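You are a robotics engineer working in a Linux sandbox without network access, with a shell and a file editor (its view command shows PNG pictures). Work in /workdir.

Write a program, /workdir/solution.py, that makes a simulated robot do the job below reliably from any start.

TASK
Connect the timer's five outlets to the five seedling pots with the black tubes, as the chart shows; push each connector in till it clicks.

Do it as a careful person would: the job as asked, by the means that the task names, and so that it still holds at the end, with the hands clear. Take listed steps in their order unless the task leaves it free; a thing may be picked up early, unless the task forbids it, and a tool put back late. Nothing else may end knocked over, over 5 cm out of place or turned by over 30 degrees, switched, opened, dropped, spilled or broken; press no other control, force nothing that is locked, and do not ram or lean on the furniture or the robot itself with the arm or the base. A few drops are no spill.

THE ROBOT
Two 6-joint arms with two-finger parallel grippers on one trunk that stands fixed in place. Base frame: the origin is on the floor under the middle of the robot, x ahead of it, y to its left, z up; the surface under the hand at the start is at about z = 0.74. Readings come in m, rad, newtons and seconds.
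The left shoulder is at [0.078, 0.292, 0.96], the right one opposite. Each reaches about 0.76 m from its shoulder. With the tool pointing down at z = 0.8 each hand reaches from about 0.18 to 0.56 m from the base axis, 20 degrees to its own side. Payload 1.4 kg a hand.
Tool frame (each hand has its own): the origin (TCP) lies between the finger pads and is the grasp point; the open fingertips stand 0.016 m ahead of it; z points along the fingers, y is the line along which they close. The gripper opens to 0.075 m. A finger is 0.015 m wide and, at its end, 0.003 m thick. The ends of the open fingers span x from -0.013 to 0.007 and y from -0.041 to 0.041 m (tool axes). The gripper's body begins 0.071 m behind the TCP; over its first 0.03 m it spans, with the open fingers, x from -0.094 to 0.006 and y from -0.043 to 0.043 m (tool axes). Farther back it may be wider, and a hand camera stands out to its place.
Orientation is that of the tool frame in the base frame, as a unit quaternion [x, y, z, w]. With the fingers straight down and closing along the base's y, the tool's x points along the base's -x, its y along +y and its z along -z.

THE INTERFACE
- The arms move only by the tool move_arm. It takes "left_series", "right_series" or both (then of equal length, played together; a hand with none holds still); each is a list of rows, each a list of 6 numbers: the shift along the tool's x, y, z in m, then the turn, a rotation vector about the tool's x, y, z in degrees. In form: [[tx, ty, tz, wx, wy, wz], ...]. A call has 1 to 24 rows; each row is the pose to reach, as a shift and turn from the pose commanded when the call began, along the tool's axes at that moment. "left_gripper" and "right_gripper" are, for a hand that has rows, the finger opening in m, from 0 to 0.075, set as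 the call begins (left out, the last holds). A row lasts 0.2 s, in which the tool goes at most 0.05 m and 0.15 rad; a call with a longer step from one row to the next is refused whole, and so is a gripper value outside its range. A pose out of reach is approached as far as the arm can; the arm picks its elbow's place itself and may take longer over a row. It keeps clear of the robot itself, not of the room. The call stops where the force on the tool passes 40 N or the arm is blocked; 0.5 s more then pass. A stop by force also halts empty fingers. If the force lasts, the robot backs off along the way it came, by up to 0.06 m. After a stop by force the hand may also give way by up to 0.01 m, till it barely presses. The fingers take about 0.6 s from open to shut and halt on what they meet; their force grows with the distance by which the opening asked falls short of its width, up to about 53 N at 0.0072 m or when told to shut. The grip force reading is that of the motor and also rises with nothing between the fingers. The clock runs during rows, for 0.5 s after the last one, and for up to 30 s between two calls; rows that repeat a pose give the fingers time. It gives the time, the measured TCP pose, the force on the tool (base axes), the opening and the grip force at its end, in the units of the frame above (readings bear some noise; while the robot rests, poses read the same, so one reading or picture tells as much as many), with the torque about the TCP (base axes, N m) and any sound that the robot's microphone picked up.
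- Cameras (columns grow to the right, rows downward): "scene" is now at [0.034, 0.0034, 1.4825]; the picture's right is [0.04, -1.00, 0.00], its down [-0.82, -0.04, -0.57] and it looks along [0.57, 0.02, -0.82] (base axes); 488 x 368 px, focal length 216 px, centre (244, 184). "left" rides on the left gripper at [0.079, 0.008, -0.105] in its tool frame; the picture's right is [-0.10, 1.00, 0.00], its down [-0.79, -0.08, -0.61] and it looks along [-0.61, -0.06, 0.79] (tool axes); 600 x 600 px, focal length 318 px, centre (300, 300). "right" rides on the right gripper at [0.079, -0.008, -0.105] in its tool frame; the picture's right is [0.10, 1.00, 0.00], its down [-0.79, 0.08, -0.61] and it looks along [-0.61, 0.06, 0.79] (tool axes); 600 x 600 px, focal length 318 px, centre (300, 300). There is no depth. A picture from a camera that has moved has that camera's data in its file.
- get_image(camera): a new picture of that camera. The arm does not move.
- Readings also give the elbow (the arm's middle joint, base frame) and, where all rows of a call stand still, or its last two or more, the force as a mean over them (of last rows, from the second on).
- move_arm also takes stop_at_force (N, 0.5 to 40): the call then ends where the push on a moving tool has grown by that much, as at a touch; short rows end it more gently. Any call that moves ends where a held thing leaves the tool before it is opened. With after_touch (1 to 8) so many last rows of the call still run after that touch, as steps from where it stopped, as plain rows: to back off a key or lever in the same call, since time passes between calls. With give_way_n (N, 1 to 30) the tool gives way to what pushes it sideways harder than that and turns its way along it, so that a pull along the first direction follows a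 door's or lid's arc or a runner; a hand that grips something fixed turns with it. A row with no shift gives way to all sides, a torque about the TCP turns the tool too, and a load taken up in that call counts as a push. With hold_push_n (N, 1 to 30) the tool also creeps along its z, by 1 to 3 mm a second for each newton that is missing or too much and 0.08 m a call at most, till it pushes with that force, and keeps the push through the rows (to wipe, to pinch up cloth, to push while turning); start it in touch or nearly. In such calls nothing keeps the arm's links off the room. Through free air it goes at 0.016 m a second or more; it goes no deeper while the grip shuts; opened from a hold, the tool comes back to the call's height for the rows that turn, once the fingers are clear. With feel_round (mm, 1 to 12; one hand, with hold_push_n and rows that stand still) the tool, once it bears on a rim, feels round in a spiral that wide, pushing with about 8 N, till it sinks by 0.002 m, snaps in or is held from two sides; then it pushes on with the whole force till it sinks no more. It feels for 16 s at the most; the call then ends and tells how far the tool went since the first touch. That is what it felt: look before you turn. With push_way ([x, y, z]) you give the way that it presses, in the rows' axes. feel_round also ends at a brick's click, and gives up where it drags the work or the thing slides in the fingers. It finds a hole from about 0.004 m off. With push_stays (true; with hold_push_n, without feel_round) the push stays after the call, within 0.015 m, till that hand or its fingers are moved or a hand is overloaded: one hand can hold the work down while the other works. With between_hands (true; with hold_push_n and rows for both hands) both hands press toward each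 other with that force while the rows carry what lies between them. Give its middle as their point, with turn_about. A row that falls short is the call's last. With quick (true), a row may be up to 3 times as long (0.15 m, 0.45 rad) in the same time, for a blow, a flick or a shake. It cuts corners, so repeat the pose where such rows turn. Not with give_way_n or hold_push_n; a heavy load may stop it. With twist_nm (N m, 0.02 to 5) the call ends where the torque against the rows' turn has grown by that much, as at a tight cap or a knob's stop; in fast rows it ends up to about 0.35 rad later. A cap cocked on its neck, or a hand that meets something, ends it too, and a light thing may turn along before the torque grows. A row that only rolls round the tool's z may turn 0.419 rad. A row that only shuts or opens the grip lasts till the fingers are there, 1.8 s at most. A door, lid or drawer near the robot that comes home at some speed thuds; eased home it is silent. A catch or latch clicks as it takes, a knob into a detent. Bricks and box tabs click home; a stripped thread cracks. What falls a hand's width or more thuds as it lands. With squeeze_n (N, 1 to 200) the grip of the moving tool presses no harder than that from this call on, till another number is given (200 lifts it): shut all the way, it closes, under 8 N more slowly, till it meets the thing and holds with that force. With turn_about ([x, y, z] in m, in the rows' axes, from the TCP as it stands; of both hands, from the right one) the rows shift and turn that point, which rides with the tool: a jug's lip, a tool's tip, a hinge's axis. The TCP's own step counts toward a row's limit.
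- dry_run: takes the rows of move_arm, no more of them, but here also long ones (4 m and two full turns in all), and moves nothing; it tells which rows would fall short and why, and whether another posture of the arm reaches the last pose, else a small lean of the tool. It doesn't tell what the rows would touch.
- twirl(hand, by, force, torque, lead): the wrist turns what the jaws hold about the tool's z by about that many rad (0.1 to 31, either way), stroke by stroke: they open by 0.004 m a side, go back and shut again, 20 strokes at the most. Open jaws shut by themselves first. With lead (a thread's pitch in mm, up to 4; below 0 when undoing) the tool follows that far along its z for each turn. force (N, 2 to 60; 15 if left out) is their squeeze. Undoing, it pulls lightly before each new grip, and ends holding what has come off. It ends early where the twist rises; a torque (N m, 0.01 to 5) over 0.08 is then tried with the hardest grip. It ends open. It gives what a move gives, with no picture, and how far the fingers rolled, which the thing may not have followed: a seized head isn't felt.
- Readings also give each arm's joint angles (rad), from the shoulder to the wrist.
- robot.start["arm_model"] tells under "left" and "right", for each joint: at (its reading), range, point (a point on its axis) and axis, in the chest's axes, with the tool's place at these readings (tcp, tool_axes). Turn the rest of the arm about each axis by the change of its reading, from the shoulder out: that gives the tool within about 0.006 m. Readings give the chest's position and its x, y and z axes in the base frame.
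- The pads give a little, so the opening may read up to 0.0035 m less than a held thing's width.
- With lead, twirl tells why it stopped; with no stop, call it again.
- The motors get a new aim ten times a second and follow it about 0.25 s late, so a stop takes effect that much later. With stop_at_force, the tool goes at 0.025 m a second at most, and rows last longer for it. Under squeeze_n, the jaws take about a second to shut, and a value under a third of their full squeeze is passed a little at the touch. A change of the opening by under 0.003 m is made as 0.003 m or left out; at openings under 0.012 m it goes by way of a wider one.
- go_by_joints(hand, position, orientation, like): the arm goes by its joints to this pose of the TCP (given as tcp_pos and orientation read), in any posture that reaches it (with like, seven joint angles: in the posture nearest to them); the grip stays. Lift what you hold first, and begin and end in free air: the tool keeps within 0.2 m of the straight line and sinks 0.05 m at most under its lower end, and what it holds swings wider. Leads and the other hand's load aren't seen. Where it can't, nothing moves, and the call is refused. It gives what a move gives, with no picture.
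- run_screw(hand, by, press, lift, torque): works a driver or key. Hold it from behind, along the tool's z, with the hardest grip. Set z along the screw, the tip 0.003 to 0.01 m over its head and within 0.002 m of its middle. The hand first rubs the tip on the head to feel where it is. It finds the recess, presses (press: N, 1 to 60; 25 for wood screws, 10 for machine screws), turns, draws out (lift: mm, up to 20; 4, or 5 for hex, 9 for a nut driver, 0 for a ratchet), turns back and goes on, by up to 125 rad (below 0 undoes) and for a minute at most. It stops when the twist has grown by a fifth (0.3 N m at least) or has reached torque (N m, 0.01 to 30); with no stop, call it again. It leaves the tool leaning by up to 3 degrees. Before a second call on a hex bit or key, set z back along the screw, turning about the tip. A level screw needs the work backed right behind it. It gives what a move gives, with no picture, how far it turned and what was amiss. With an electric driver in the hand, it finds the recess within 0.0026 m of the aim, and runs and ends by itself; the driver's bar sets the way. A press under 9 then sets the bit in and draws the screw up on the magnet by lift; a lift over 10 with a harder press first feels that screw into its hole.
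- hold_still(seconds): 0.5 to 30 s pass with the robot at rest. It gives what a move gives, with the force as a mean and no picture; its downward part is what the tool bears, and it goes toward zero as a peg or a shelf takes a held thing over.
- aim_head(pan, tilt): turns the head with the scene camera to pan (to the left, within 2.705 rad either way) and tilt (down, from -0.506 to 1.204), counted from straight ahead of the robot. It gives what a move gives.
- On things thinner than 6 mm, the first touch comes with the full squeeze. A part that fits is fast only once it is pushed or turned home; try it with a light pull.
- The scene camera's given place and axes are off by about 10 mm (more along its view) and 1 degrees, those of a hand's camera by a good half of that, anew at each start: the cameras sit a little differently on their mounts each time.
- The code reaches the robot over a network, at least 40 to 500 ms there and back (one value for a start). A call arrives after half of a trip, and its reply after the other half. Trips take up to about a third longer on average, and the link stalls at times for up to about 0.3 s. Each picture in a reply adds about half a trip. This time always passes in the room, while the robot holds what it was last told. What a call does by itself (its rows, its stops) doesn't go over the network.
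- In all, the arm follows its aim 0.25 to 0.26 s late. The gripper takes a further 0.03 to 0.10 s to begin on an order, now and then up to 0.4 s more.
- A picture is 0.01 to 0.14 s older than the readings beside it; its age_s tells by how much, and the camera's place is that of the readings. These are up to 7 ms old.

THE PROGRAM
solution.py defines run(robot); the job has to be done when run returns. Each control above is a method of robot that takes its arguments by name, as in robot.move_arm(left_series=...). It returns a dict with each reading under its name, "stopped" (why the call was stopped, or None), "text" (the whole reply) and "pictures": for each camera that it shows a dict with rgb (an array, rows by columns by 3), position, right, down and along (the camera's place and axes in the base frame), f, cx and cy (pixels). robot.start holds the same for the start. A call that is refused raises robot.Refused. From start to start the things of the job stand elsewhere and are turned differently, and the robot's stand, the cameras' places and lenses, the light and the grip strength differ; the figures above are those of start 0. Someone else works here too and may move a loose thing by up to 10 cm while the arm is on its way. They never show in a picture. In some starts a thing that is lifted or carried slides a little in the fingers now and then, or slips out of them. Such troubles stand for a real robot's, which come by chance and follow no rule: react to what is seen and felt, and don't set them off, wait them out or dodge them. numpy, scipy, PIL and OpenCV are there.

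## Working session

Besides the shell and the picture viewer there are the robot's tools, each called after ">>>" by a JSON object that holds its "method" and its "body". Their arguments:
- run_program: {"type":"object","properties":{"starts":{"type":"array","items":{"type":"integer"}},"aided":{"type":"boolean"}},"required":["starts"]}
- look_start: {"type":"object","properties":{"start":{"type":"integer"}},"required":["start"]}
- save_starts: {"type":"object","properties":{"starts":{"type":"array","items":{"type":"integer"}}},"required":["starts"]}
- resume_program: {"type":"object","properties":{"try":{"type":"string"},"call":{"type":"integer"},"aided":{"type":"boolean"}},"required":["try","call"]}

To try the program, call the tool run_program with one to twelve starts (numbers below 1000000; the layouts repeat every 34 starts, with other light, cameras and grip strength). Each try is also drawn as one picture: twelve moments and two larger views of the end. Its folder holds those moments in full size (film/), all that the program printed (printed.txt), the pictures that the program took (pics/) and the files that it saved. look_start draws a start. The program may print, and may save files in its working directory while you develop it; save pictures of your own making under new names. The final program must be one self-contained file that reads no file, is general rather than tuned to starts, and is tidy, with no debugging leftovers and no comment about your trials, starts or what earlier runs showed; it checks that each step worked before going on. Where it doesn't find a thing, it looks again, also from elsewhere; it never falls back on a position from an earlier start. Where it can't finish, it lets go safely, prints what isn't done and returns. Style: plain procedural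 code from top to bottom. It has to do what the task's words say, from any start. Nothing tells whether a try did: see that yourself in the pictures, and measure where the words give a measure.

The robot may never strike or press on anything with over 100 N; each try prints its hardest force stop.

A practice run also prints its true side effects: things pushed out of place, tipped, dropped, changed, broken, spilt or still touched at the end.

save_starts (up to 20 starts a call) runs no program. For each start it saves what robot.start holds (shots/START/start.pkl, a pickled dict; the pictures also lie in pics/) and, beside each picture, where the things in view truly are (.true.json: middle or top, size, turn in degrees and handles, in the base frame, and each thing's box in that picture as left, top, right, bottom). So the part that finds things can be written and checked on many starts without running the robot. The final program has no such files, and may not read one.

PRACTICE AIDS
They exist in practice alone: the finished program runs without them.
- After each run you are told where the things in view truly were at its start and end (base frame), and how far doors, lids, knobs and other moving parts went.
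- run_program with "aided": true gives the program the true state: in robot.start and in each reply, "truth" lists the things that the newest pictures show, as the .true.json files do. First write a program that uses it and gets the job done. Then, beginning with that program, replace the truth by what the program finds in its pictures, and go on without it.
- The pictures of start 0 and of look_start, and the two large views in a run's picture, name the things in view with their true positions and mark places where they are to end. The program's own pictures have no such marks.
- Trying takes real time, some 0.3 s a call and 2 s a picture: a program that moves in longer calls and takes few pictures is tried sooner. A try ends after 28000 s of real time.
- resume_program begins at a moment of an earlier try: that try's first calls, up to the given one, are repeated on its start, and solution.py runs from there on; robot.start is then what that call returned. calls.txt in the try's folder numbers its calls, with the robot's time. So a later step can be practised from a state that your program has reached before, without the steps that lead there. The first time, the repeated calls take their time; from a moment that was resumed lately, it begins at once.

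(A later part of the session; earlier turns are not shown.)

View /workdir/runs/038_start117/film.png

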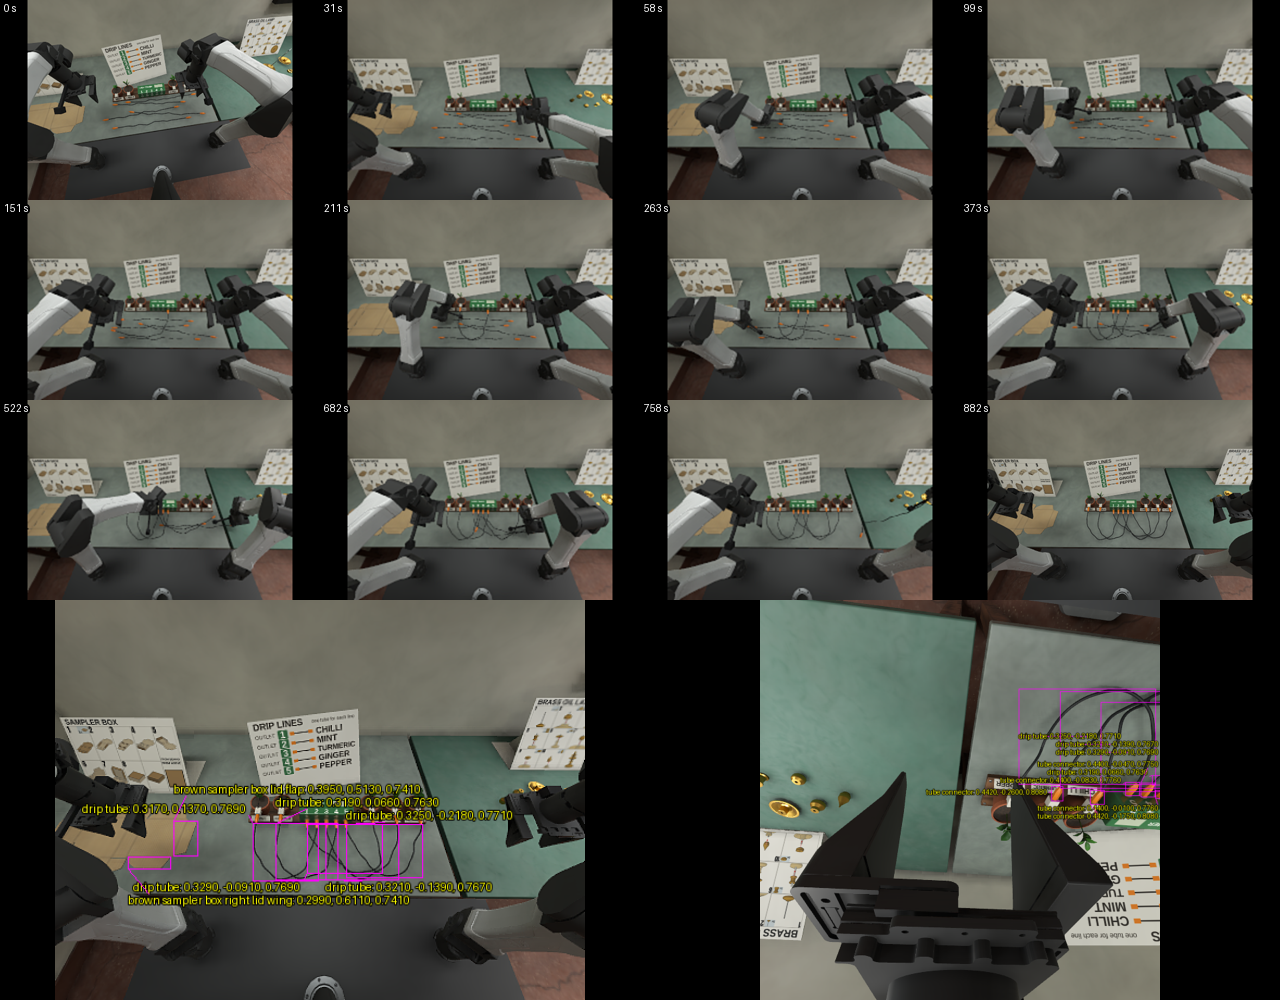

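```bash
cd /workdir && awk '/INSERT right 7/{f=1} f{print} /SURVEY/{if(f)exit}' runs/038_start108/log.txt | cut -c1-200; python3 dev/sm.py -f 038_start117 | cut -c1-330 | sed -n 1,40p
```

```text
INSERT right 7 t 125.8 call 72
   moved right call 73 t 127.2 err [ 0.5 -0.9 -1.5] surprise [-2.  5. -2.  1.  1. -4.] [-1 -1  1 -1 -1 -1]
   holes right call 74 [1, 2, 3, 4, 8] of 14 dots
   absorbed 5 points, rms px 0.04 local [-0.7  1.1  0.2  0.   0.2  1.2]
   held ahead -0.8 aside -0.4 above -0.0 score 0.76 call 74
   moved right call 75 t 128.7 err [1.3 1.  1.1] surprise [-1. -0. -3. -3.  1. -1.] [-1 -1  1 -1 -1 -1]
   holes right call 76 [1, 2, 3, 4, 7, 8] of 10 dots
   absorbed 6 points, rms px 0.07 local [-0.7  0.8 -0.2  0.5  0.3  1.5]
   held ahead -0.8 aside -0.2 above -0.0 score 0.76 call 76
   touch [18.   6.1 14.8] level -3.6
   back [-22.2   3.5  12.4]
   moved right call 82 t 136.1 err [0.  1.3 1.2] surprise [ 2. -6.  6. -8. -0.  0.] [-1 -1  1 -1 -1 -1]
   holes right call 83 [1, 2, 3, 4, 7, 8] of 11 dots
   absorbed 6 points, rms px 0.07 local [-0.5  0.5  0.3  0.5  0.1  1.1]
   held ahead -0.8 aside -0.4 above -0.4 score 0.75 call 83
   touch [16.   3.5 14.1] level -0.5
   back [-21.1   2.7  13.1]
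   moved right call 89 t 143.6 err [0.7 1.6 0.2] surprise [ 1.  1. -2. -4. -2.  2.] [-1 -1  1 -1 -1 -1]
   holes right call 90 [1, 2, 3, 4, 7, 8] of 14 dots
   absorbed 6 points, rms px 0.07 local [-0.7  0.6 -0.2  0.3  0.3  1.5]
   held ahead -0.8 aside 0.0 above -0.0 score 0.76 call 90
   touch [7.6 1.7 4.2] level -3.3
   stroke [-0.7 -6.6] drag 0.8 side 0.0 -> [ 8.7  0.1 -4.6]
   stroke [-0.7  0. ] drag 1.3 side -0.1 -> [ 8.7  0.1 -4.2]
   stroke [-0.7 -6.6] drag 2.5 side -0.2 -> [ 9.2 -0.3 -4.9]
   call 97 t 159.1 ['heard: snap']
   push 16 [7.8 0.4 0.9] snap 0.0115 True
   moved left call 101 t 164.7 err [ 0.3  1.1 -1. ] surprise [ -6.   8.  -0. -22.  -4.  -6.] [1 1 1 0 0 1]
   moved right call 101 t 164.7 err [-0.2  0.2  2. ] surprise [ 0. -8.  1. -2. -1. -1.] [ 1 -1 -1  1 -1  1]
   holes left call 102 [1, 2, 3, 4, 5, 6] of 14 dots
   absorbed 6 points, rms px 0.07 local [ 0.   0.9  0.4  1.  -0.6  1.1]
   holes right call 103 [1, 2, 3, 4, 6, 8, 9] of 15 dots
   absorbed 7 points, rms px 0.04 local [ 0.9 -0.3  0.8  1.1 -2.6 -2.2]
   seated {0: [np.float32(0.84), np.float32(1.0)], 7: [np.float32(1.0), np.float32(1.0)]}
SURVEY 8 t 164.7 plugged {0, 7} ['(-207 299 -0 y87 c0.03)', '(-235 -208 -0 y-91 c0.03)', '(-207 -241 -0 y-83 c0.06)', '(-188 166 -0 y86 c0.02)', '(-120 255 -0 y81 c0.08)', '(-161 -334 -0 y-73 c0.04)',
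== 038_start117
LINES [(3, 6, 'left'), (1, 5, 'left'), (0, 7, 'right'), (2, 8, 'right'), (4, 9, 'right')] [ 0.4666 -0.0093 0.7754 0.0125]
      [(-201 278 y90 c0.07), (-205 -229 y-90 c0.07), (-190 -337 y-97 c0.08), (-132 342 y92 c0.15), (-102 161 y76 c0.16), (-111 -164 y-86 c0.20), (-78 -222 y-94 c0.10), (-25 -321 y-88 c0.08), (-24 281 y84 c0.13), (-17 186 y84 c0.18)]
t40 f10 p0 #28 L(-24 281 y84 c0.13)[0 36 -28] h g10.8 lay(-73 303 y94)
      [(-200 278 y90 c0.06), (-205 -229 y-90 c0.08), (-190 -337 y-97 c0.07), (-132 342 y93 c0.13), (-101 162 y76 c0.14), (-111 -164 y-86 c0.14), (-69 305 y93 c0.15), (-75 -201 y-93 c0.10), (-17 185 y85 c0.16), (-25 -321 y-89 c0.09)]
t65 f10 p0 #44 L(-17 185 y85 c0.16)[0 12 -28] h g11.0 lay(-93 370 y96)
      [(-200 278 y90 c0.05), (-205 -229 y-90 c0.06), (-190 -337 y-97 c0.07), (-132 343 y93 c0.15), (-101 162 y76 c0.14), (-111 -164 y-86 c0.15), (-93 371 y98 c0.11), (-69 305 y93 c0.71), (-75 -202 y-93 c0.10), (-44 -133 y-88 c0.10)]
t92 f10 p0 #60 L(-93 371 y98 c0.11) h g12.3 land3 (-155 344) 383.8 IN3 s...P!
      [(-201 278 y90 c0.07), (-205 -229 y-90 c0.07), (-190 -337 y-97 c0.08), (-152 347 y78 c0.35), (-132 342 y93 c0.23), (-111 -164 y-86 c0.11), (-102 161 y76 c0.14), (-75 -202 y-92 c0.12), (-69 305 y93 c0.13)]
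t151 f9 p1 mate (-156 344) [(-0.071, (-152 347 y78 c0.35)), (0.028, (-132 342 y93 c0.23)), (0.083, (-201 278 y90 c0.07))] #90 L(-152 347 y78 c0.35) h g12.3 T503 IN6 s...P!
      [(-201 278 y90 c0.06), (-205 -229 y-90 c0.10), (-190 -337 y-97 c0.07), (-129 343 y90 c0.12), (-111 -164 y-86 c0.09), (-69 305 y93 c0.14), (-75 -201 y-92 c0.09), (-101 162 y77 c0.32)]
t199 f8 p2 #118 L(-69 305 y93 c0.14) h g12.5 land1 (-125 416) 456.2 IN1 s...P!
      [(-201 278 y90 c0.09), (-205 -229 y-90 c0.08), (-190 -337 y-97 c0.07), (-129 343 y91 c0.23), (-111 -164 y-86 c0.18), (-122 399 y65 c0.07), (-102 162 y76 c0.27)]
t255 f7 p3 mate (-125 416) [(-0.068, (-122 399 y65 c0.07)), (0.078, (-129 343 y91 c0.23)), (0.162, (-201 278 y90 c0.09))] #147 L(-122 399 y65 c0.07) h g12.3 T500 IN5 s...P!
      [(-200 277 y86 c0.10), (-205 -229 y-90 c0.07), (-191 -337 y-97 c0.05), (-129 342 y90 c0.15), (-111 -164 y-86 c0.15), (-101 161 y76 c0.13)]
t302 f6 p4 #175 R(-205 -229 y-90 c0.07)[15 36 0] h g12.3 land0 (-125 -308) -347.6 IN0 s....P!
      [(-191 -337 y-97 c0.08), (-128 343 y91 c0.16), (-107 -300 y-67 c0.09), (-111 -164 y-86 c0.14), (-101 161 y75 c0.18)]
t364 f5 p5 mate (-126 -308) [(-0.066, (-107 -300 y-67 c0.09)), (0.077, (-191 -337 y-97 c0.08)), (0.147, (-111 -164 y-86 c0.14))] #206 R(-107 -300 y-67 c0.09) h g12.3 T500 IN7 s...P!
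      [(-190 -337 y-98 c0.07), (-129 343 y90 c0.18), (-111 -164 y-87 c0.10), (-101 161 y76 c0.19)]
t411 f4 p6 #234 R(-111 -164 y-87 c0.10)[15 36 0] h g12.8 land2 (-125 -380) -380.0 <245:pop> IN2 s..........P! CLOSE 0 0.0 CLOSE 7 0.28
      [(-152 -369 y-100 c0.13), (-98 132 y93 c0.13), (-83 -265 y-78 c0.13), (-111 -336 y-53 c0.05), (-20 135 y95 c0.26)]
t493 f5 p5 mate (-125 -380) [(-0.051, (-152 -369 y-100 c0.13)), (-0.035, (-111 -336 y-53 c0.05)), (0.033, (-83 -265 y-78 c0.13))] #275 R(-152 -369 y-100 c0.13) h g12.3 T529 lay(-113 -494 y-92)
      [(-110 14 y89 c0.22), (-96 -294 y-86 c0.27), (-112 -493 y-87 c0.09), (-22 135 y94 c0.21), (-41 -379 y-57 c0.12)]
t530 f5 p5 mate (-125 -380) [(0.001, (-41 -379 y-57 c0.12)), (0.005, (-96 -294 y-86 c0.27)), (0.107, (-112 -493 y-87 c0.09))] #294 R(-41 -379 y-57 c0.12)[-15 36 0] h g10.8 T501 IN8 s...P!
      [(-125 -274 y-63 c0.46), (-45 123 y84 c0.10), (-109 15 y87 c0.15), (-112 -488 y-80 c0.07)]
t577 f4 p6 #322 R(-112 -488 y-80 c0.07) h g12.3 land0 (-110 -308) -347.6 IN0 s...P!
      [(-143 -312 y-84 c0.13), (-128 -268 y-54 c0.13), (-47 122 y82 c0.13)]
t634 f3 p7 mate (-110 -308) [(-0.054, (-143 -312 y-84 c0.13)), (0.022, (-128 -268 y-54 c0.13)), (0.489, (-47 122 y82 c0.13))] #352 R(-143 -312 y-84 c0.13) h g11.0 T529 lay(-110 -361 y-92)
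      [(-143 46 y149 c0.66), (-106 -364 y-75 c0.90), (-121 -346 y-78 c0.74)]
t664 f3 p7 mate (-110 -308) [(-0.031, (-121 -346 y-78 c0.74)), (0.021, (-106 -364 y-75 c0.90)), (0.32, (-143 46 y149 c0.66))] #371 R(-121 -346 y-78 c0.74) h g11.0 UNFIT(-1.4 -1.0 -4.4 0.67) lay(-162 -326 y-94)
      [(-157 -329 y-86 c0.15), (-127 -355 y-83 c0.08), (-142 48 y151 c0.80)]
t689 f3 p7 mate (-162 -326 y-94 c0.00) [(-0.081, (-157 -329 y-86 c0.15)), (-0.017, (-127 -355 y-83 c0.08)), (0.331, (-142 48 y151 c0.80))] #388 R(-157 -329 y-86 c0.15) h g11.0 T500 IN7 s...P!
      [(-169 27 y139 c0.45), (-93 -411 y-119 c0.17)]
t736 f2 p8 #416 R(-93 -411 y-119 c0.17)[15 36 0] h g12.3 land4 (-140 -372) -372.4 IN4 s..........P!
      [(-191 -290 y-83 c0.07)]
t810 f1 p9 mate (-140 -372) [(0.011, (-191 -290 y-83 c0.07))] #452 R(-191 -290 y-83 c0.07) h g12.3 T498 IN9 s..........P!
      []
t878 f0 p10
```

```bash
cd /workdir && cat dev/vw.py
```

```text
import sys; sys.path.insert(0,'/workdir/dev')
from draw import *
import glob
def top(run,calls,scale=0.0012):
    """Mosaic of both overhead views rectified on the table."""
    out=None
    for c in calls:
        v,cal,cov,rd=pickle.load(open('/workdir/runs/%s/view%04d.pkl'%(run,c),'rb')); v.rgb=v.rgb.astype(np.float32); v=S.placed(v,cal)
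        n=(int(0.42/scale),int(1.2/scale))
        im=S.rectify(v,v.rgb,np.r_[cal[0]+0.08,cal[1]+0.56,0.75],-S.FORWARD*scale,-S.LEFT*scale,n)
        if out is None: out=im
        else: out[:,int(0.6/scale):]=im[:,int(0.6/scale):]
    out=np.clip(out*1.2,0,255).astype(np.uint8); cv2.putText(out,'%s %d'%(run,calls[0]),(5,15),0,0.5,(255,255,0)); return out
def item(run,a):
    have=sorted(int(f[-8:-4]) for f in glob.glob('/workdir/runs/%s/view*.pkl'%run))
    if a[0]=='s':   # survey just before this call
        c=max(c for c in have if c<=int(a[1:]) and c-1 in have); return top(run,[c-1,c],0.0016)
    c=max(c for c in have if c<=int(a)); v=pickle.load(open('/workdir/runs/%s/view%04d.pkl'%(run,c),'rb'))[0]
    im=np.ascontiguousarray(v.rgb[::-1,::-1][150:]); cv2.putText(im,str(c),(5,15),0,0.5,(255,255,0)); return im
if __name__=='__main__':
    ims=[]
    for a in sys.argv[1:]:
        if '_' in a: run=a
        else: ims.append(item(run,a))
    sheet(ims,2)
```

>>> {"method": "run_program", "body": {"starts": [128,126,121,109,103,114,130,120,122,123,125,133]}}

```text
start 128: the program ran to its end; ended at 1123 s after 578 calls; force stops 0; side effects: none; picture: runs/039_start128/film.png
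truly, at the start (base frame, m): drip tube middle [0.316, -0.036, 0.744]; tube connector middle [0.305, 0.218, 0.746], turned 4.0 degrees; tube connector middle [0.318, -0.289, 0.746], turned -177.0 degrees; drip tube middle [0.325, 0.032, 0.744]; tube connector middle [0.312, 0.285, 0.746], turned 3.0 degrees; tube connector middle [0.339, -0.22, 0.747], turned -172.0 degrees; drip tube middle [0.37, 0.004, 0.743]; tube connector middle [0.375, 0.258, 0.746], turned -1.0 degrees; tube connector middle [0.365, -0.25, 0.746], turned 179.0 degrees; drip tube middle [0.42, 0.052, 0.743]; tube connector middle [0.423, 0.306, 0.746], turned -1.0 degrees; tube connector middle [0.417, -0.202, 0.746], turned 179.0 degrees; drip tube middle [0.465, -0.033, 0.743]; tube connector middle [0.474, 0.221, 0.746], turned -2.0 degrees; tube connector middle [0.456, -0.286, 0.746], turned 178.0 degrees
truly, at the end (base frame, m): drip tube middle [0.372, -0.169, 0.774]; tube connector middle [0.49, -0.032, 0.776], turned -92.0 degrees; tube connector middle [0.492, -0.295, 0.808], turned -91.0 degrees; drip tube middle [0.409, 0.12, 0.762]; tube connector middle [0.49, 0.003, 0.776], turned -88.0 degrees; tube connector middle [0.492, 0.205, 0.808], turned -91.0 degrees; drip tube middle [0.373, -0.098, 0.764]; tube connector middle [0.492, -0.21, 0.807], turned -89.0 degrees; tube connector middle [0.49, 0.04, 0.776], turned -90.0 degrees; drip tube middle [0.435, -0.011, 0.771]; tube connector middle [0.492, -0.126, 0.808], turned 92.0 degrees; tube connector middle [0.49, 0.111, 0.776], turned 104.0 degrees; drip tube middle [0.369, 0.189, 0.766]; tube connector middle [0.49, 0.075, 0.776], turned -88.0 degrees; tube connector middle [0.492, 0.29, 0.808], turned -90.0 degrees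; brown sampler box lid flap middle [0.445, 0.563, 0.741], turned to -0.0 degrees (shut 90.0, open 0.0)
truly, parts that move: brown sampler box lid flap turns from 90 (shut) to 0 (open) degrees: 0 at the start, 0 to 0 on the way, -0 at the end; brown sampler box right lid wing turns from 90 (shut) to 0 (open) degrees: 0 at the start, 0 to 0 on the way, 0 at the end; brown sampler box lid turns from 90 (shut) to 0 (open) degrees: 0 at the start, 0 to 0 on the way, -0 at the end; brown sampler box right back ear turns from 90 (shut) to 0 (open) degrees: 0 at the start, 0 to 0 on the way, 0 at the end; brown sampler box back wall turns from 90 (shut) to 0 (open) degrees: -0 at the start, -0 to -0 on the way, 0 at the end
All five outlets are connected as the chart shows.
plugged 10 time 1119.0

start 126: the program ran to its end; ended at 738 s after 372 calls; force stops 0; side effects: none; picture: runs/039_start126/film.png
truly, at the start (base frame, m): drip tube middle [0.259, 0.016, 0.744]; tube connector middle [0.239, 0.267, 0.746], turned -1.0 degrees; tube connector middle [0.293, -0.235, 0.746], turned -172.0 degrees; drip tube middle [0.313, 0.186, 0.743]; tube connector middle [0.32, 0.439, 0.746], turned -3.0 degrees; tube connector middle [0.298, -0.067, 0.746], turned 175.0 degrees; drip tube middle [0.267, 0.115, 0.744]; tube connector middle [0.349, 0.354, 0.746], turned 156.0 degrees; tube connector middle [0.211, -0.132, 0.747], turned -9.0 degrees; drip tube middle [0.405, 0.23, 0.744]; tube connector middle [0.441, 0.479, 0.746], turned 1.0 degrees; tube connector middle [0.364, -0.019, 0.746], turned 178.0 degrees; drip tube middle [0.395, 0.088, 0.743]; tube connector middle [0.39, 0.341, 0.746], turned 0.0 degrees; tube connector middle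 [0.392, -0.167, 0.746], turned 179.0 degrees; chart middle [0.663, 0.038, 0.873], turned -93.0 degrees
truly, at the end (base frame, m): drip tube middle [0.323, -0.071, 0.771]; tube connector middle [0.442, -0.195, 0.808], turned -90.0 degrees; tube connector middle [0.44, 0.067, 0.776], turned -88.0 degrees; drip tube middle [0.317, 0.218, 0.766]; tube connector middle [0.44, 0.104, 0.776], turned -91.0 degrees; tube connector middle [0.442, 0.305, 0.808], turned -91.0 degrees; drip tube middle [0.318, 0.293, 0.772]; tube connector middle [0.441, 0.176, 0.776], turned 89.0 degrees; tube connector middle [0.442, 0.39, 0.807], turned 90.0 degrees; drip tube middle [0.325, 0.071, 0.763]; tube connector middle [0.44, 0.212, 0.776], turned -90.0 degrees; tube connector middle [0.442, -0.025, 0.808], turned -89.0 degrees; drip tube middle [0.323, 0.003, 0.766]; tube connector middle [0.44, 0.14, 0.775], turned -90.0 degrees; tube connector middle [0.442, -0.11, 0.808], turned -90.0 degrees; brown sampler box lid flap middle [0.395, 0.663, 0.741], turned to -0.0 degrees (shut 90.0, open 0.0)
truly, parts that move: brown sampler box lid flap turns from 90 (shut) to 0 (open) degrees: 0 at the start, 0 to 0 on the way, -0 at the end; brown sampler box right lid wing turns from 90 (shut) to 0 (open) degrees: 0 at the start, 0 to 0 on the way, 0 at the end; brown sampler box lid turns from 90 (shut) to 0 (open) degrees: 0 at the start, 0 to 0 on the way, -0 at the end; brown sampler box left lid wing turns from 90 (shut) to 0 (open) degrees: 0 at the start, 0 to 0 on the way, 0 at the end
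All five outlets are connected as the chart shows.
plugged 10 time 733.6

start 121: the program ran to its end; ended at 762 s after 379 calls; force stops 0; side effects: none; picture: runs/039_start121/film.png
truly, at the start (base frame, m): drip tube middle [0.261, 0.013, 0.746]; tube connector middle [0.337, 0.25, 0.746], turned -28.0 degrees; tube connector middle [0.241, -0.238, 0.746], turned 179.0 degrees; drip tube middle [0.238, 0.084, 0.724]; tube connector middle [0.314, 0.305, 0.746], turned -5.0 degrees; tube connector middle [0.146, -0.043, 0.589], turned 138.0 degrees; drip tube middle [0.307, -0.123, 0.743]; tube connector middle [0.329, 0.131, 0.746], turned -3.0 degrees; tube connector middle [0.282, -0.375, 0.746], turned 175.0 degrees; drip tube middle [0.387, -0.141, 0.745]; tube connector middle [0.359, 0.111, 0.746], turned 4.0 degrees; tube connector middle [0.427, -0.392, 0.746], turned -171.0 degrees; drip tube middle [0.4, -0.056, 0.746]; tube connector middle [0.385, 0.197, 0.746], turned 14.0 degrees; tube connector middle [0.398, -0.309, 0.746], turned -177.0 degrees; brown sampler box lid flap middle [0.395, 0.513, 0.741], turned to 0.0 degrees (shut 90.0, open 0.0)
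truly, at the end (base frame, m): drip tube middle [0.325, -0.22, 0.772]; tube connector middle [0.442, -0.345, 0.808], turned 90.0 degrees; tube connector middle [0.44, -0.083, 0.776], turned 91.0 degrees; drip tube middle [0.319, 0.077, 0.765]; tube connector middle [0.44, -0.046, 0.776], turned -90.0 degrees; tube connector middle [0.442, 0.155, 0.808], turned -91.0 degrees; drip tube middle [0.323, -0.077, 0.765]; tube connector middle [0.442, -0.176, 0.808], turned -89.0 degrees; tube connector middle [0.44, 0.062, 0.776], turned -89.0 degrees; drip tube middle [0.322, -0.147, 0.767]; tube connector middle [0.442, -0.26, 0.808], turned -90.0 degrees; tube connector middle [0.44, -0.011, 0.776], turned -89.0 degrees; drip tube middle [0.318, 0.137, 0.769]; tube connector middle [0.44, 0.026, 0.775], turned -88.0 degrees; tube connector middle [0.442, 0.24, 0.808], turned -91.0 degrees; brown sampler box lid flap middle [0.395, 0.513, 0.741], turned to -0.0 degrees (shut 90.0, open 0.0)
truly, parts that move: brown sampler box lid flap turns from 90 (shut) to 0 (open) degrees: 0 at the start, 0 to 0 on the way, -0 at the end; brown sampler box right lid wing turns from 90 (shut) to 0 (open) degrees: 0 at the start, 0 to 0 on the way, 0 at the end; brown sampler box lid turns from 90 (shut) to 0 (open) degrees: 0 at the start, 0 to 0 on the way, 0 at the end; brown sampler box right back ear turns from 90 (shut) to 0 (open) degrees: 0 at the start, 0 to 0 on the way, 0 at the end; brown sampler box left lid wing turns from 90 (shut) to 0 (open) degrees: 0 at the start, 0 to 0 on the way, 0 at the end; brown sampler box back wall turns from 90 (shut) to 0 (open) degrees: -0 at the start, -0 to -0 on the way, -0 at the end; brown sampler box left back ear turns from 90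 (shut) to 0 (open) degrees: 0 at the start, 0 to 0 on the way, 0 at the end
All five outlets are connected as the chart shows.
plugged 10 time 758.4

start 109: the program ran to its end; ended at 613 s after 348 calls; force stops 0; side effects: none; picture: runs/039_start109/film.png
truly, at the start (base frame, m): drip tube middle [0.321, -0.15, 0.745]; tube connector middle [0.226, 0.082, 0.733], turned 29.0 degrees; tube connector middle [0.381, -0.396, 0.746], turned -168.0 degrees; drip tube middle [0.304, -0.056, 0.743]; tube connector middle [0.283, 0.197, 0.746], turned 8.0 degrees; tube connector middle [0.332, -0.308, 0.746], turned -172.0 degrees; drip tube middle [0.399, -0.113, 0.745]; tube connector middle [0.382, 0.139, 0.746], turned 1.0 degrees; tube connector middle [0.424, -0.366, 0.746], turned -174.0 degrees; drip tube middle [0.401, 0.021, 0.743]; tube connector middle [0.397, 0.272, 0.746], turned 5.0 degrees; tube connector middle [0.445, -0.223, 0.746], turned -156.0 degrees; drip tube middle [0.453, -0.125, 0.743]; tube connector middle [0.441, 0.129, 0.746], turned 2.0 degrees; tube connector middle [0.463, -0.379, 0.746], turned -178.0 degrees; brown sampler box lid flap middle [0.445, 0.513, 0.741], turned to 0.0 degrees (shut 90.0, open 0.0)
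truly, at the end (base frame, m): drip tube middle [0.374, -0.076, 0.762]; tube connector middle [0.492, -0.175, 0.808], turned -89.0 degrees; tube connector middle [0.49, 0.062, 0.776], turned -90.0 degrees; drip tube middle [0.367, 0.142, 0.77]; tube connector middle [0.49, 0.026, 0.776], turned -92.0 degrees; tube connector middle [0.492, 0.24, 0.808], turned -90.0 degrees; drip tube middle [0.373, -0.224, 0.77]; tube connector middle [0.492, -0.345, 0.808], turned -90.0 degrees; tube connector middle [0.49, -0.083, 0.776], turned -88.0 degrees; drip tube middle [0.368, 0.07, 0.765]; tube connector middle [0.49, -0.046, 0.776], turned -90.0 degrees; tube connector middle [0.492, 0.155, 0.808], turned -91.0 degrees; drip tube middle [0.374, -0.148, 0.767]; tube connector middle [0.492, -0.26, 0.808], turned -90.0 degrees; tube connector middle [0.49, -0.011, 0.776], turned -89.0 degrees; brown sampler box right lid wing middle [0.349, 0.611, 0.741], turned to 0.0 degrees (shut 90.0, open 0.0)
truly, parts that move: brown sampler box lid flap turns from 90 (shut) to 0 (open) degrees: 0 at the start, 0 to 0 on the way, -0 at the end; brown sampler box right lid wing turns from 90 (shut) to 0 (open) degrees: 0 at the start, 0 to 0 on the way, 0 at the end; brown sampler box back wall turns from 90 (shut) to 0 (open) degrees: -0 at the start, -0 to -0 on the way, 0 at the end
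All five outlets are connected as the chart shows.
plugged 10 time 609.8

start 103: the program ran to its end; ended at 675 s after 390 calls; force stops 0; side effects: none; picture: runs/039_start103/film.png
truly, at the start (base frame, m): drip tube middle [0.31, -0.089, 0.747]; tube connector middle [0.316, 0.164, 0.746], turned -4.0 degrees; tube connector middle [0.339, -0.34, 0.746], turned -171.0 degrees; drip tube middle [0.329, 0.01, 0.744]; tube connector middle [0.276, 0.258, 0.746], turned 8.0 degrees; tube connector middle [0.395, -0.236, 0.746], turned -165.0 degrees; drip tube middle [0.34, -0.03, 0.744]; tube connector middle [0.35, 0.224, 0.746], turned -1.0 degrees; tube connector middle [0.313, -0.281, 0.747], turned 169.0 degrees; drip tube middle [0.474, -0.091, 0.743]; tube connector middle [0.47, 0.163, 0.746], turned 1.0 degrees; tube connector middle [0.479, -0.345, 0.746], turned -179.0 degrees; drip tube middle [0.439, -0.001, 0.743]; tube connector middle [0.467, 0.251, 0.746], turned -6.0 degrees; tube connector middle [0.412, -0.254, 0.746], turned 173.0 degrees
truly, at the end (base frame, m): drip tube middle [0.372, -0.094, 0.769]; tube connector middle [0.492, -0.21, 0.808], turned -90.0 degrees; tube connector middle [0.49, 0.039, 0.776], turned -89.0 degrees; drip tube middle [0.368, 0.122, 0.765]; tube connector middle [0.49, 0.004, 0.776], turned -90.0 degrees; tube connector middle [0.492, 0.205, 0.808], turned -91.0 degrees; drip tube middle [0.372, -0.17, 0.773]; tube connector middle [0.492, -0.295, 0.808], turned -90.0 degrees; tube connector middle [0.49, -0.033, 0.776], turned -88.0 degrees; drip tube middle [0.367, 0.19, 0.771]; tube connector middle [0.49, 0.076, 0.776], turned -91.0 degrees; tube connector middle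 [0.492, 0.29, 0.808], turned -90.0 degrees; drip tube middle [0.374, -0.028, 0.764]; tube connector middle [0.49, 0.112, 0.776], turned -90.0 degrees; tube connector middle [0.492, -0.126, 0.807], turned -90.0 degrees; brown sampler box lid flap middle [0.445, 0.563, 0.741], turned to 0.0 degrees (shut 90.0, open 0.0)
truly, parts that move: brown sampler box right lid wing turns from 90 (shut) to 0 (open) degrees: 0 at the start, 0 to 0 on the way, 0 at the end; brown sampler box lid flap turns from 90 (shut) to 0 (open) degrees: 0 at the start, 0 to 0 on the way, 0 at the end; brown sampler box lid turns from 90 (shut) to 0 (open) degrees: 0 at the start, 0 to 0 on the way, 0 at the end; brown sampler box back wall turns from 90 (shut) to 0 (open) degrees: -0 at the start, -0 to -0 on the way, -0 at the end
All five outlets are connected as the chart shows.
plugged 10 time 672.0

start 114: the program ran to its end; ended at 753 s after 411 calls; force stops 0; side effects: none; picture: runs/039_start114/film.png
truly, at the start (base frame, m): drip tube middle [0.31, 0.041, 0.743]; tube connector middle [0.307, 0.294, 0.746], turned -2.0 degrees; tube connector middle [0.319, -0.213, 0.746], turned 180.0 degrees; drip tube middle [0.366, 0.187, 0.745]; tube connector middle [0.338, 0.438, 0.746], turned 0.0 degrees; tube connector middle [0.452, -0.046, 0.753], turned -145.0 degrees; drip tube middle [0.425, 0.193, 0.746]; tube connector middle [0.461, 0.444, 0.746], turned -1.0 degrees; tube connector middle [0.373, -0.055, 0.746], turned 166.0 degrees; drip tube middle [0.408, 0.182, 0.746]; tube connector middle [0.394, 0.436, 0.746], turned -1.0 degrees; tube connector middle [0.448, -0.069, 0.746], turned -172.0 degrees; drip tube middle [0.429, 0.054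, 0.743]; tube connector middle [0.462, 0.303, 0.746], turned 3.0 degrees; tube connector middle [0.391, -0.195, 0.746], turned 178.0 degrees
truly, at the end (base frame, m): drip tube middle [0.373, -0.069, 0.771]; tube connector middle [0.492, -0.195, 0.808], turned -90.0 degrees; tube connector middle [0.49, 0.067, 0.776], turned -88.0 degrees; drip tube middle [0.367, 0.216, 0.766]; tube connector middle [0.49, 0.104, 0.776], turned -91.0 degrees; tube connector middle [0.492, 0.305, 0.808], turned -90.0 degrees; drip tube middle [0.38, 0.061, 0.766]; tube connector middle [0.49, 0.212, 0.775], turned -86.0 degrees; tube connector middle [0.492, -0.025, 0.807], turned -91.0 degrees; drip tube middle [0.367, 0.29, 0.772]; tube connector middle [0.491, 0.176, 0.776], turned -90.0 degrees; tube connector middle [0.492, 0.39, 0.808], turned -89.0 degrees; drip tube middle [0.373, 0.001, 0.766]; tube connector middle [0.49, 0.14, 0.775], turned -90.0 degrees; tube connector middle [0.492, -0.11, 0.808], turned -90.0 degrees; brown sampler box lid flap middle [0.445, 0.663, 0.741], turned to -0.0 degrees (shut 90.0, open 0.0)
truly, parts that move: brown sampler box lid flap turns from 90 (shut) to 0 (open) degrees: 0 at the start, 0 to 0 on the way, -0 at the end; brown sampler box right lid wing turns from 90 (shut) to 0 (open) degrees: 0 at the start, 0 to 0 on the way, 0 at the end; brown sampler box lid turns from 90 (shut) to 0 (open) degrees: 0 at the start, 0 to 0 on the way, 0 at the end; brown sampler box left lid wing turns from 90 (shut) to 0 (open) degrees: 0 at the start, 0 to 0 on the way, 0 at the end
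All five outlets are connected as the chart shows.
plugged 10 time 749.4

start 130: the program ran to its end; ended at 602 s after 320 calls; force stops 0; side effects: none; picture: runs/039_start130/film.png
truly, at the start (base frame, m): drip tube middle [0.341, -0.032, 0.743]; tube connector middle [0.343, 0.222, 0.746], turned 0.0 degrees; tube connector middle [0.339, -0.286, 0.746], turned 180.0 degrees; drip tube middle [0.438, 0.194, 0.746]; tube connector middle [0.498, 0.44, 0.746], turned -10.0 degrees; tube connector middle [0.367, -0.051, 0.746], turned 167.0 degrees; drip tube middle [0.384, 0.016, 0.748]; tube connector middle [0.418, 0.267, 0.746], turned 165.0 degrees; tube connector middle [0.371, -0.237, 0.746], turned -2.0 degrees; drip tube middle [0.465, 0.07, 0.743]; tube connector middle [0.487, 0.323, 0.746], turned -12.0 degrees; tube connector middle [0.456, -0.183, 0.746], turned 178.0 degrees; drip tube middle [0.486, 0.01, 0.743]; tube connector middle [0.491, -0.244, 0.746], turned -179.0 degrees
truly, at the end (base frame, m): drip tube middle [0.423, -0.122, 0.77]; tube connector middle [0.542, -0.245, 0.808], turned -90.0 degrees; tube connector middle [0.54, 0.017, 0.776], turned -88.0 degrees; drip tube middle [0.425, 0.022, 0.763]; tube connector middle [0.54, 0.162, 0.776], turned -92.0 degrees; tube connector middle [0.542, -0.075, 0.808], turned -86.0 degrees; drip tube middle [0.419, 0.243, 0.771]; tube connector middle [0.541, 0.126, 0.776], turned 89.0 degrees; tube connector middle [0.542, 0.34, 0.807], turned 90.0 degrees; drip tube middle [0.424, -0.05, 0.766]; tube connector middle [0.54, 0.09, 0.775], turned -90.0 degrees; tube connector middle [0.542, -0.16, 0.808], turned -90.0 degrees; drip tube middle [0.418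, 0.167, 0.767]; tube connector middle [0.54, 0.054, 0.776], turned -90.0 degrees; tube connector middle [0.542, 0.255, 0.807], turned -91.0 degrees; brown sampler box lid flap middle [0.495, 0.613, 0.741], turned to -0.0 degrees (shut 90.0, open 0.0)
truly, parts that move: brown sampler box lid flap turns from 90 (shut) to 0 (open) degrees: 0 at the start, 0 to 0 on the way, -0 at the end; brown sampler box right lid wing turns from 90 (shut) to 0 (open) degrees: 0 at the start, 0 to 0 on the way, 0 at the end; brown sampler box lid turns from 90 (shut) to 0 (open) degrees: 0 at the start, 0 to 0 on the way, 0 at the end; brown sampler box left lid wing turns from 90 (shut) to 0 (open) degrees: 0 at the start, 0 to 0 on the way, 0 at the end
All five outlets are connected as the chart shows.
plugged 10 time 597.9

start 120: the program ran to its end; ended at 881 s after 494 calls; force stops 0; side effects: none; picture: runs/039_start120/film.png
truly, at the start (base frame, m): drip tube middle [0.333, 0.062, 0.743]; tube connector middle [0.344, 0.316, 0.746], turned -3.0 degrees; tube connector middle [0.321, -0.192, 0.746], turned 177.0 degrees; drip tube middle [0.388, 0.175, 0.743]; tube connector middle [0.39, 0.429, 0.746], turned 0.0 degrees; tube connector middle [0.387, -0.079, 0.746], turned 180.0 degrees; drip tube middle [0.425, 0.039, 0.743]; tube connector middle [0.408, 0.293, 0.746], turned 4.0 degrees; tube connector middle [0.442, -0.214, 0.746], turned -176.0 degrees; drip tube middle [0.499, 0.225, 0.744]; tube connector middle [0.501, 0.476, 0.746], turned 10.0 degrees; tube connector middle [0.471, -0.026, 0.746], turned 177.0 degrees; drip tube middle [0.494, 0.102, 0.743]; tube connector middle [0.472, 0.355, 0.746], turned 4.0 degrees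; tube connector middle [0.504, -0.152, 0.746], turned -177.0 degrees
truly, at the end (base frame, m): drip tube middle [0.424, 0.078, 0.763]; tube connector middle [0.54, 0.212, 0.776], turned -90.0 degrees; tube connector middle [0.542, -0.025, 0.808], turned -89.0 degrees; drip tube middle [0.423, 0.005, 0.766]; tube connector middle [0.54, 0.14, 0.775], turned -90.0 degrees; tube connector middle [0.542, -0.11, 0.808], turned -90.0 degrees; drip tube middle [0.417, 0.219, 0.765]; tube connector middle [0.54, 0.104, 0.776], turned -91.0 degrees; tube connector middle [0.542, 0.306, 0.807], turned -92.0 degrees; drip tube middle [0.423, -0.073, 0.771]; tube connector middle [0.54, 0.067, 0.776], turned -88.0 degrees; tube connector middle [0.542, -0.195, 0.808], turned -90.0 degrees; drip tube middle [0.418, 0.291, 0.771]; tube connector middle [0.541, 0.176, 0.776], turned -92.0 degrees; tube connector middle [0.542, 0.39, 0.808], turned -90.0 degrees; brown sampler box lid flap middle [0.495, 0.664, 0.741], turned to -0.0 degrees (shut 90.0, open 0.0)
truly, parts that move: brown sampler box lid flap turns from 90 (shut) to 0 (open) degrees: 0 at the start, 0 to 0 on the way, -0 at the end; brown sampler box right lid wing turns from 90 (shut) to 0 (open) degrees: 0 at the start, 0 to 0 on the way, 0 at the end; brown sampler box lid turns from 90 (shut) to 0 (open) degrees: 0 at the start, 0 to 0 on the way, 0 at the end; brown sampler box left lid wing turns from 90 (shut) to 0 (open) degrees: 0 at the start, 0 to 0 on the way, 0 at the end
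All five outlets are connected as the chart shows.
plugged 10 time 877.2

start 122: the program ran to its end; ended at 589 s after 346 calls; force stops 0; side effects: none; picture: runs/039_start122/film.png
truly, at the start (base frame, m): drip tube middle [0.285, -0.086, 0.744]; tube connector middle [0.242, 0.164, 0.746], turned 7.0 degrees; tube connector middle [0.334, -0.335, 0.746], turned -170.0 degrees; drip tube middle [0.289, 0.043, 0.743]; tube connector middle [0.298, 0.296, 0.746], turned 3.0 degrees; tube connector middle [0.257, -0.209, 0.746], turned 173.0 degrees; drip tube middle [0.298, -0.062, 0.743]; tube connector middle [0.336, 0.19, 0.746], turned -8.0 degrees; tube connector middle [0.261, -0.313, 0.746], turned 172.0 degrees; drip tube middle [0.416, 0.081, 0.743]; tube connector middle [0.411, 0.335, 0.746], turned 1.0 degrees; tube connector middle [0.421, -0.172, 0.746], turned -179.0 degrees; drip tube middle [0.375, 0.009, 0.743]; tube connector middle [0.379, 0.263, 0.746], turned -1.0 degrees; tube connector middle [0.372, -0.245, 0.746], turned 179.0 degrees
truly, at the end (base frame, m): drip tube middle [0.323, -0.172, 0.77]; tube connector middle [0.442, -0.295, 0.808], turned -90.0 degrees; tube connector middle [0.44, -0.033, 0.776], turned -88.0 degrees; drip tube middle [0.368, 0.214, 0.763]; tube connector middle [0.44, 0.076, 0.775], turned -91.0 degrees; tube connector middle [0.442, 0.29, 0.808], turned -90.0 degrees; drip tube middle [0.323, -0.097, 0.766]; tube connector middle [0.442, -0.21, 0.808], turned -90.0 degrees; tube connector middle [0.44, 0.04, 0.776], turned -88.0 degrees; drip tube middle [0.339, 0.093, 0.768]; tube connector middle [0.44, 0.003, 0.776], turned -88.0 degrees; tube connector middle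 [0.442, 0.205, 0.808], turned -90.0 degrees; drip tube middle [0.325, -0.027, 0.765]; tube connector middle [0.442, -0.125, 0.808], turned -89.0 degrees; tube connector middle [0.44, 0.112, 0.776], turned -89.0 degrees; brown sampler box lid flap middle [0.395, 0.563, 0.741], turned to -0.0 degrees (shut 90.0, open 0.0)
truly, parts that move: brown sampler box lid flap turns from 90 (shut) to 0 (open) degrees: 0 at the start, 0 to 0 on the way, -0 at the end; brown sampler box right lid wing turns from 90 (shut) to 0 (open) degrees: 0 at the start, 0 to 0 on the way, 0 at the end; brown sampler box back wall turns from 90 (shut) to 0 (open) degrees: -0 at the start, -0 to -0 on the way, -0 at the end
All five outlets are connected as the chart shows.
plugged 10 time 585.2

start 123: the program ran to its end; ended at 627 s after 361 calls; force stops 0; side effects: none; picture: runs/039_start123/film.png
truly, at the start (base frame, m): drip tube middle [0.254, -0.081, 0.743]; tube connector middle [0.254, 0.173, 0.746], turned 0.0 degrees; tube connector middle [0.253, -0.335, 0.746], turned 178.0 degrees; drip tube middle [0.304, -0.05, 0.745]; tube connector middle [0.323, 0.202, 0.746], turned -12.0 degrees; tube connector middle [0.302, -0.303, 0.747], turned 174.0 degrees; drip tube middle [0.307, -0.182, 0.746]; tube connector middle [0.337, 0.07, 0.746], turned 180.0 degrees; tube connector middle [0.258, -0.432, 0.747], turned -7.0 degrees; drip tube middle [0.329, -0.116, 0.743]; tube connector middle [0.354, 0.137, 0.746], turned -4.0 degrees; tube connector middle [0.302, -0.368, 0.746], turned 173.0 degrees; drip tube middle [0.386, -0.035, 0.743]; tube connector middle [0.355, 0.218, 0.746], turned 7.0 degrees; tube connector middle [0.418, -0.287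, 0.746], turned -173.0 degrees; brown sampler box lid flap middle [0.395, 0.463, 0.741], turned to 0.0 degrees (shut 90.0, open 0.0)
truly, at the end (base frame, m): drip tube middle [0.317, 0.094, 0.771]; tube connector middle [0.44, -0.024, 0.776], turned -91.0 degrees; tube connector middle [0.442, 0.19, 0.808], turned -91.0 degrees; drip tube middle [0.317, 0.021, 0.765]; tube connector middle [0.44, -0.096, 0.776], turned -91.0 degrees; tube connector middle [0.442, 0.105, 0.808], turned -90.0 degrees; drip tube middle [0.325, -0.2, 0.768]; tube connector middle [0.441, -0.31, 0.807], turned 85.0 degrees; tube connector middle [0.44, -0.06, 0.776], turned 92.0 degrees; drip tube middle [0.323, -0.274, 0.771]; tube connector middle [0.442, -0.395, 0.808], turned -90.0 degrees; tube connector middle [0.44, -0.133, 0.776], turned -88.0 degrees; drip tube middle [0.329, -0.136, 0.763]; tube connector middle [0.442, -0.226, 0.808], turned -88.0 degrees; tube connector middle [0.44, 0.012, 0.776], turned -90.0 degrees; brown sampler box right lid wing middle [0.299, 0.561, 0.741], turned to 0.0 degrees (shut 90.0, open 0.0)
truly, parts that move: brown sampler box lid flap turns from 90 (shut) to 0 (open) degrees: 0 at the start, 0 to 0 on the way, -0 at the end; brown sampler box right lid wing turns from 90 (shut) to 0 (open) degrees: 0 at the start, 0 to 0 on the way, 0 at the end; brown sampler box back wall turns from 90 (shut) to 0 (open) degrees: -0 at the start, -0 to -0 on the way, -0 at the end
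All five outlets are connected as the chart shows.
plugged 10 time 624.0

start 125: the program ran to its end; ended at 856 s after 399 calls; force stops 0; side effects: none; picture: runs/039_start125/film.png
truly, at the start (base frame, m): drip tube middle [0.345, 0.04, 0.743]; tube connector middle [0.327, 0.293, 0.746], turned 2.0 degrees; tube connector middle [0.354, -0.213, 0.746], turned 177.0 degrees; drip tube middle [0.313, -0.079, 0.744]; tube connector middle [0.4, 0.143, 0.747], turned -41.0 degrees; tube connector middle [0.346, -0.319, 0.746], turned -159.0 degrees; drip tube middle [0.369, -0.102, 0.743]; tube connector middle [0.365, 0.153, 0.746], turned 1.0 degrees; tube connector middle [0.373, -0.356, 0.746], turned -179.0 degrees; drip tube middle [0.428, -0.14, 0.743]; tube connector middle [0.43, 0.114, 0.746], turned 0.0 degrees; tube connector middle [0.426, -0.394, 0.746], turned 180.0 degrees; drip tube middle [0.458, -0.066, 0.743]; tube connector middle [0.464, 0.188, 0.746], turned -1.0 degrees; tube connector middle [0.452, -0.32, 0.746], turned 179.0 degrees
truly, at the end (base frame, m): drip tube middle [0.425, 0.159, 0.763]; tube connector middle [0.49, 0.026, 0.775], turned -90.0 degrees; tube connector middle [0.492, 0.24, 0.808], turned -90.0 degrees; drip tube middle [0.373, -0.076, 0.765]; tube connector middle [0.492, -0.175, 0.808], turned -89.0 degrees; tube connector middle [0.489, 0.062, 0.776], turned -89.0 degrees; drip tube middle [0.373, -0.223, 0.77]; tube connector middle [0.492, -0.345, 0.808], turned -90.0 degrees; tube connector middle [0.49, -0.083, 0.776], turned -88.0 degrees; drip tube middle [0.373, -0.149, 0.767]; tube connector middle [0.492, -0.26, 0.808], turned -90.0 degrees; tube connector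 middle [0.49, -0.011, 0.776], turned -89.0 degrees; drip tube middle [0.42, 0.056, 0.771]; tube connector middle [0.49, -0.046, 0.776], turned -90.0 degrees; tube connector middle [0.492, 0.155, 0.808], turned -88.0 degrees; brown sampler box right lid wing middle [0.349, 0.611, 0.741], turned to 0.0 degrees (shut 90.0, open 0.0)
truly, parts that move: brown sampler box right lid wing turns from 90 (shut) to 0 (open) degrees: 0 at the start, 0 to 0 on the way, 0 at the end; brown sampler box lid flap turns from 90 (shut) to 0 (open) degrees: 0 at the start, 0 to 0 on the way, -0 at the end; brown sampler box back wall turns from 90 (shut) to 0 (open) degrees: -0 at the start, -0 to -0 on the way, -0 at the end
All five outlets are connected as the chart shows.
plugged 10 time 851.4

start 133: the program ran to its end; ended at 693 s after 392 calls; force stops 0; side effects: none; picture: runs/039_start133/film.png
truly, at the start (base frame, m): drip tube middle [0.25, -0.124, 0.743]; tube connector middle [0.261, 0.13, 0.746], turned -3.0 degrees; tube connector middle [0.238, -0.377, 0.746], turned 177.0 degrees; drip tube middle [0.28, -0.061, 0.743]; tube connector middle [0.27, 0.193, 0.746], turned 2.0 degrees; tube connector middle [0.29, -0.314, 0.746], turned -178.0 degrees; drip tube middle [0.372, 0.035, 0.746]; tube connector middle [0.407, 0.286, 0.746], turned -16.0 degrees; tube connector middle [0.325, -0.213, 0.746], turned 162.0 degrees; drip tube middle [0.363, -0.125, 0.745]; tube connector middle [0.39, 0.128, 0.746], turned -5.0 degrees; tube connector middle [0.329, -0.376, 0.746], turned 171.0 degrees; drip tube middle [0.431, -0.036, 0.743]; tube connector middle [0.434, 0.218, 0.746], turned -1.0 degrees; tube connector middle [0.429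, -0.29, 0.746], turned 179.0 degrees
truly, at the end (base frame, m): drip tube middle [0.324, -0.074, 0.764]; tube connector middle [0.442, -0.175, 0.807], turned -89.0 degrees; tube connector middle [0.44, 0.062, 0.776], turned -89.0 degrees; drip tube middle [0.33, -0.157, 0.767]; tube connector middle [0.44, -0.261, 0.807], turned -88.0 degrees; tube connector middle [0.44, -0.01, 0.776], turned -89.0 degrees; drip tube middle [0.318, 0.061, 0.764]; tube connector middle [0.44, -0.046, 0.776], turned -91.0 degrees; tube connector middle [0.442, 0.155, 0.808], turned -90.0 degrees; drip tube middle [0.318, 0.14, 0.768]; tube connector middle [0.44, 0.026, 0.775], turned -90.0 degrees; tube connector middle [0.442, 0.24, 0.808], turned -90.0 degrees; drip tube middle [0.323, -0.221, 0.771]; tube connector middle [0.44, -0.083, 0.776], turned -88.0 degrees; tube connector middle [0.442, -0.345, 0.808], turned -90.0 degrees; brown sampler box right lid wing middle [0.299, 0.611, 0.741], turned to 0.0 degrees (shut 90.0, open 0.0)
truly, parts that move: brown sampler box right lid wing turns from 90 (shut) to 0 (open) degrees: 0 at the start, 0 to 0 on the way, 0 at the end; brown sampler box lid flap turns from 90 (shut) to 0 (open) degrees: 0 at the start, 0 to 0 on the way, -0 at the end; brown sampler box back wall turns from 90 (shut) to 0 (open) degrees: -0 at the start, -0 to -0 on the way, -0 at the end; brown sampler box lid turns from 90 (shut) to 0 (open) degrees: 0 at the start, 0 to 0 on the way, 0 at the end
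All five outlets are connected as the chart shows.
plugged 10 time 689.7
```

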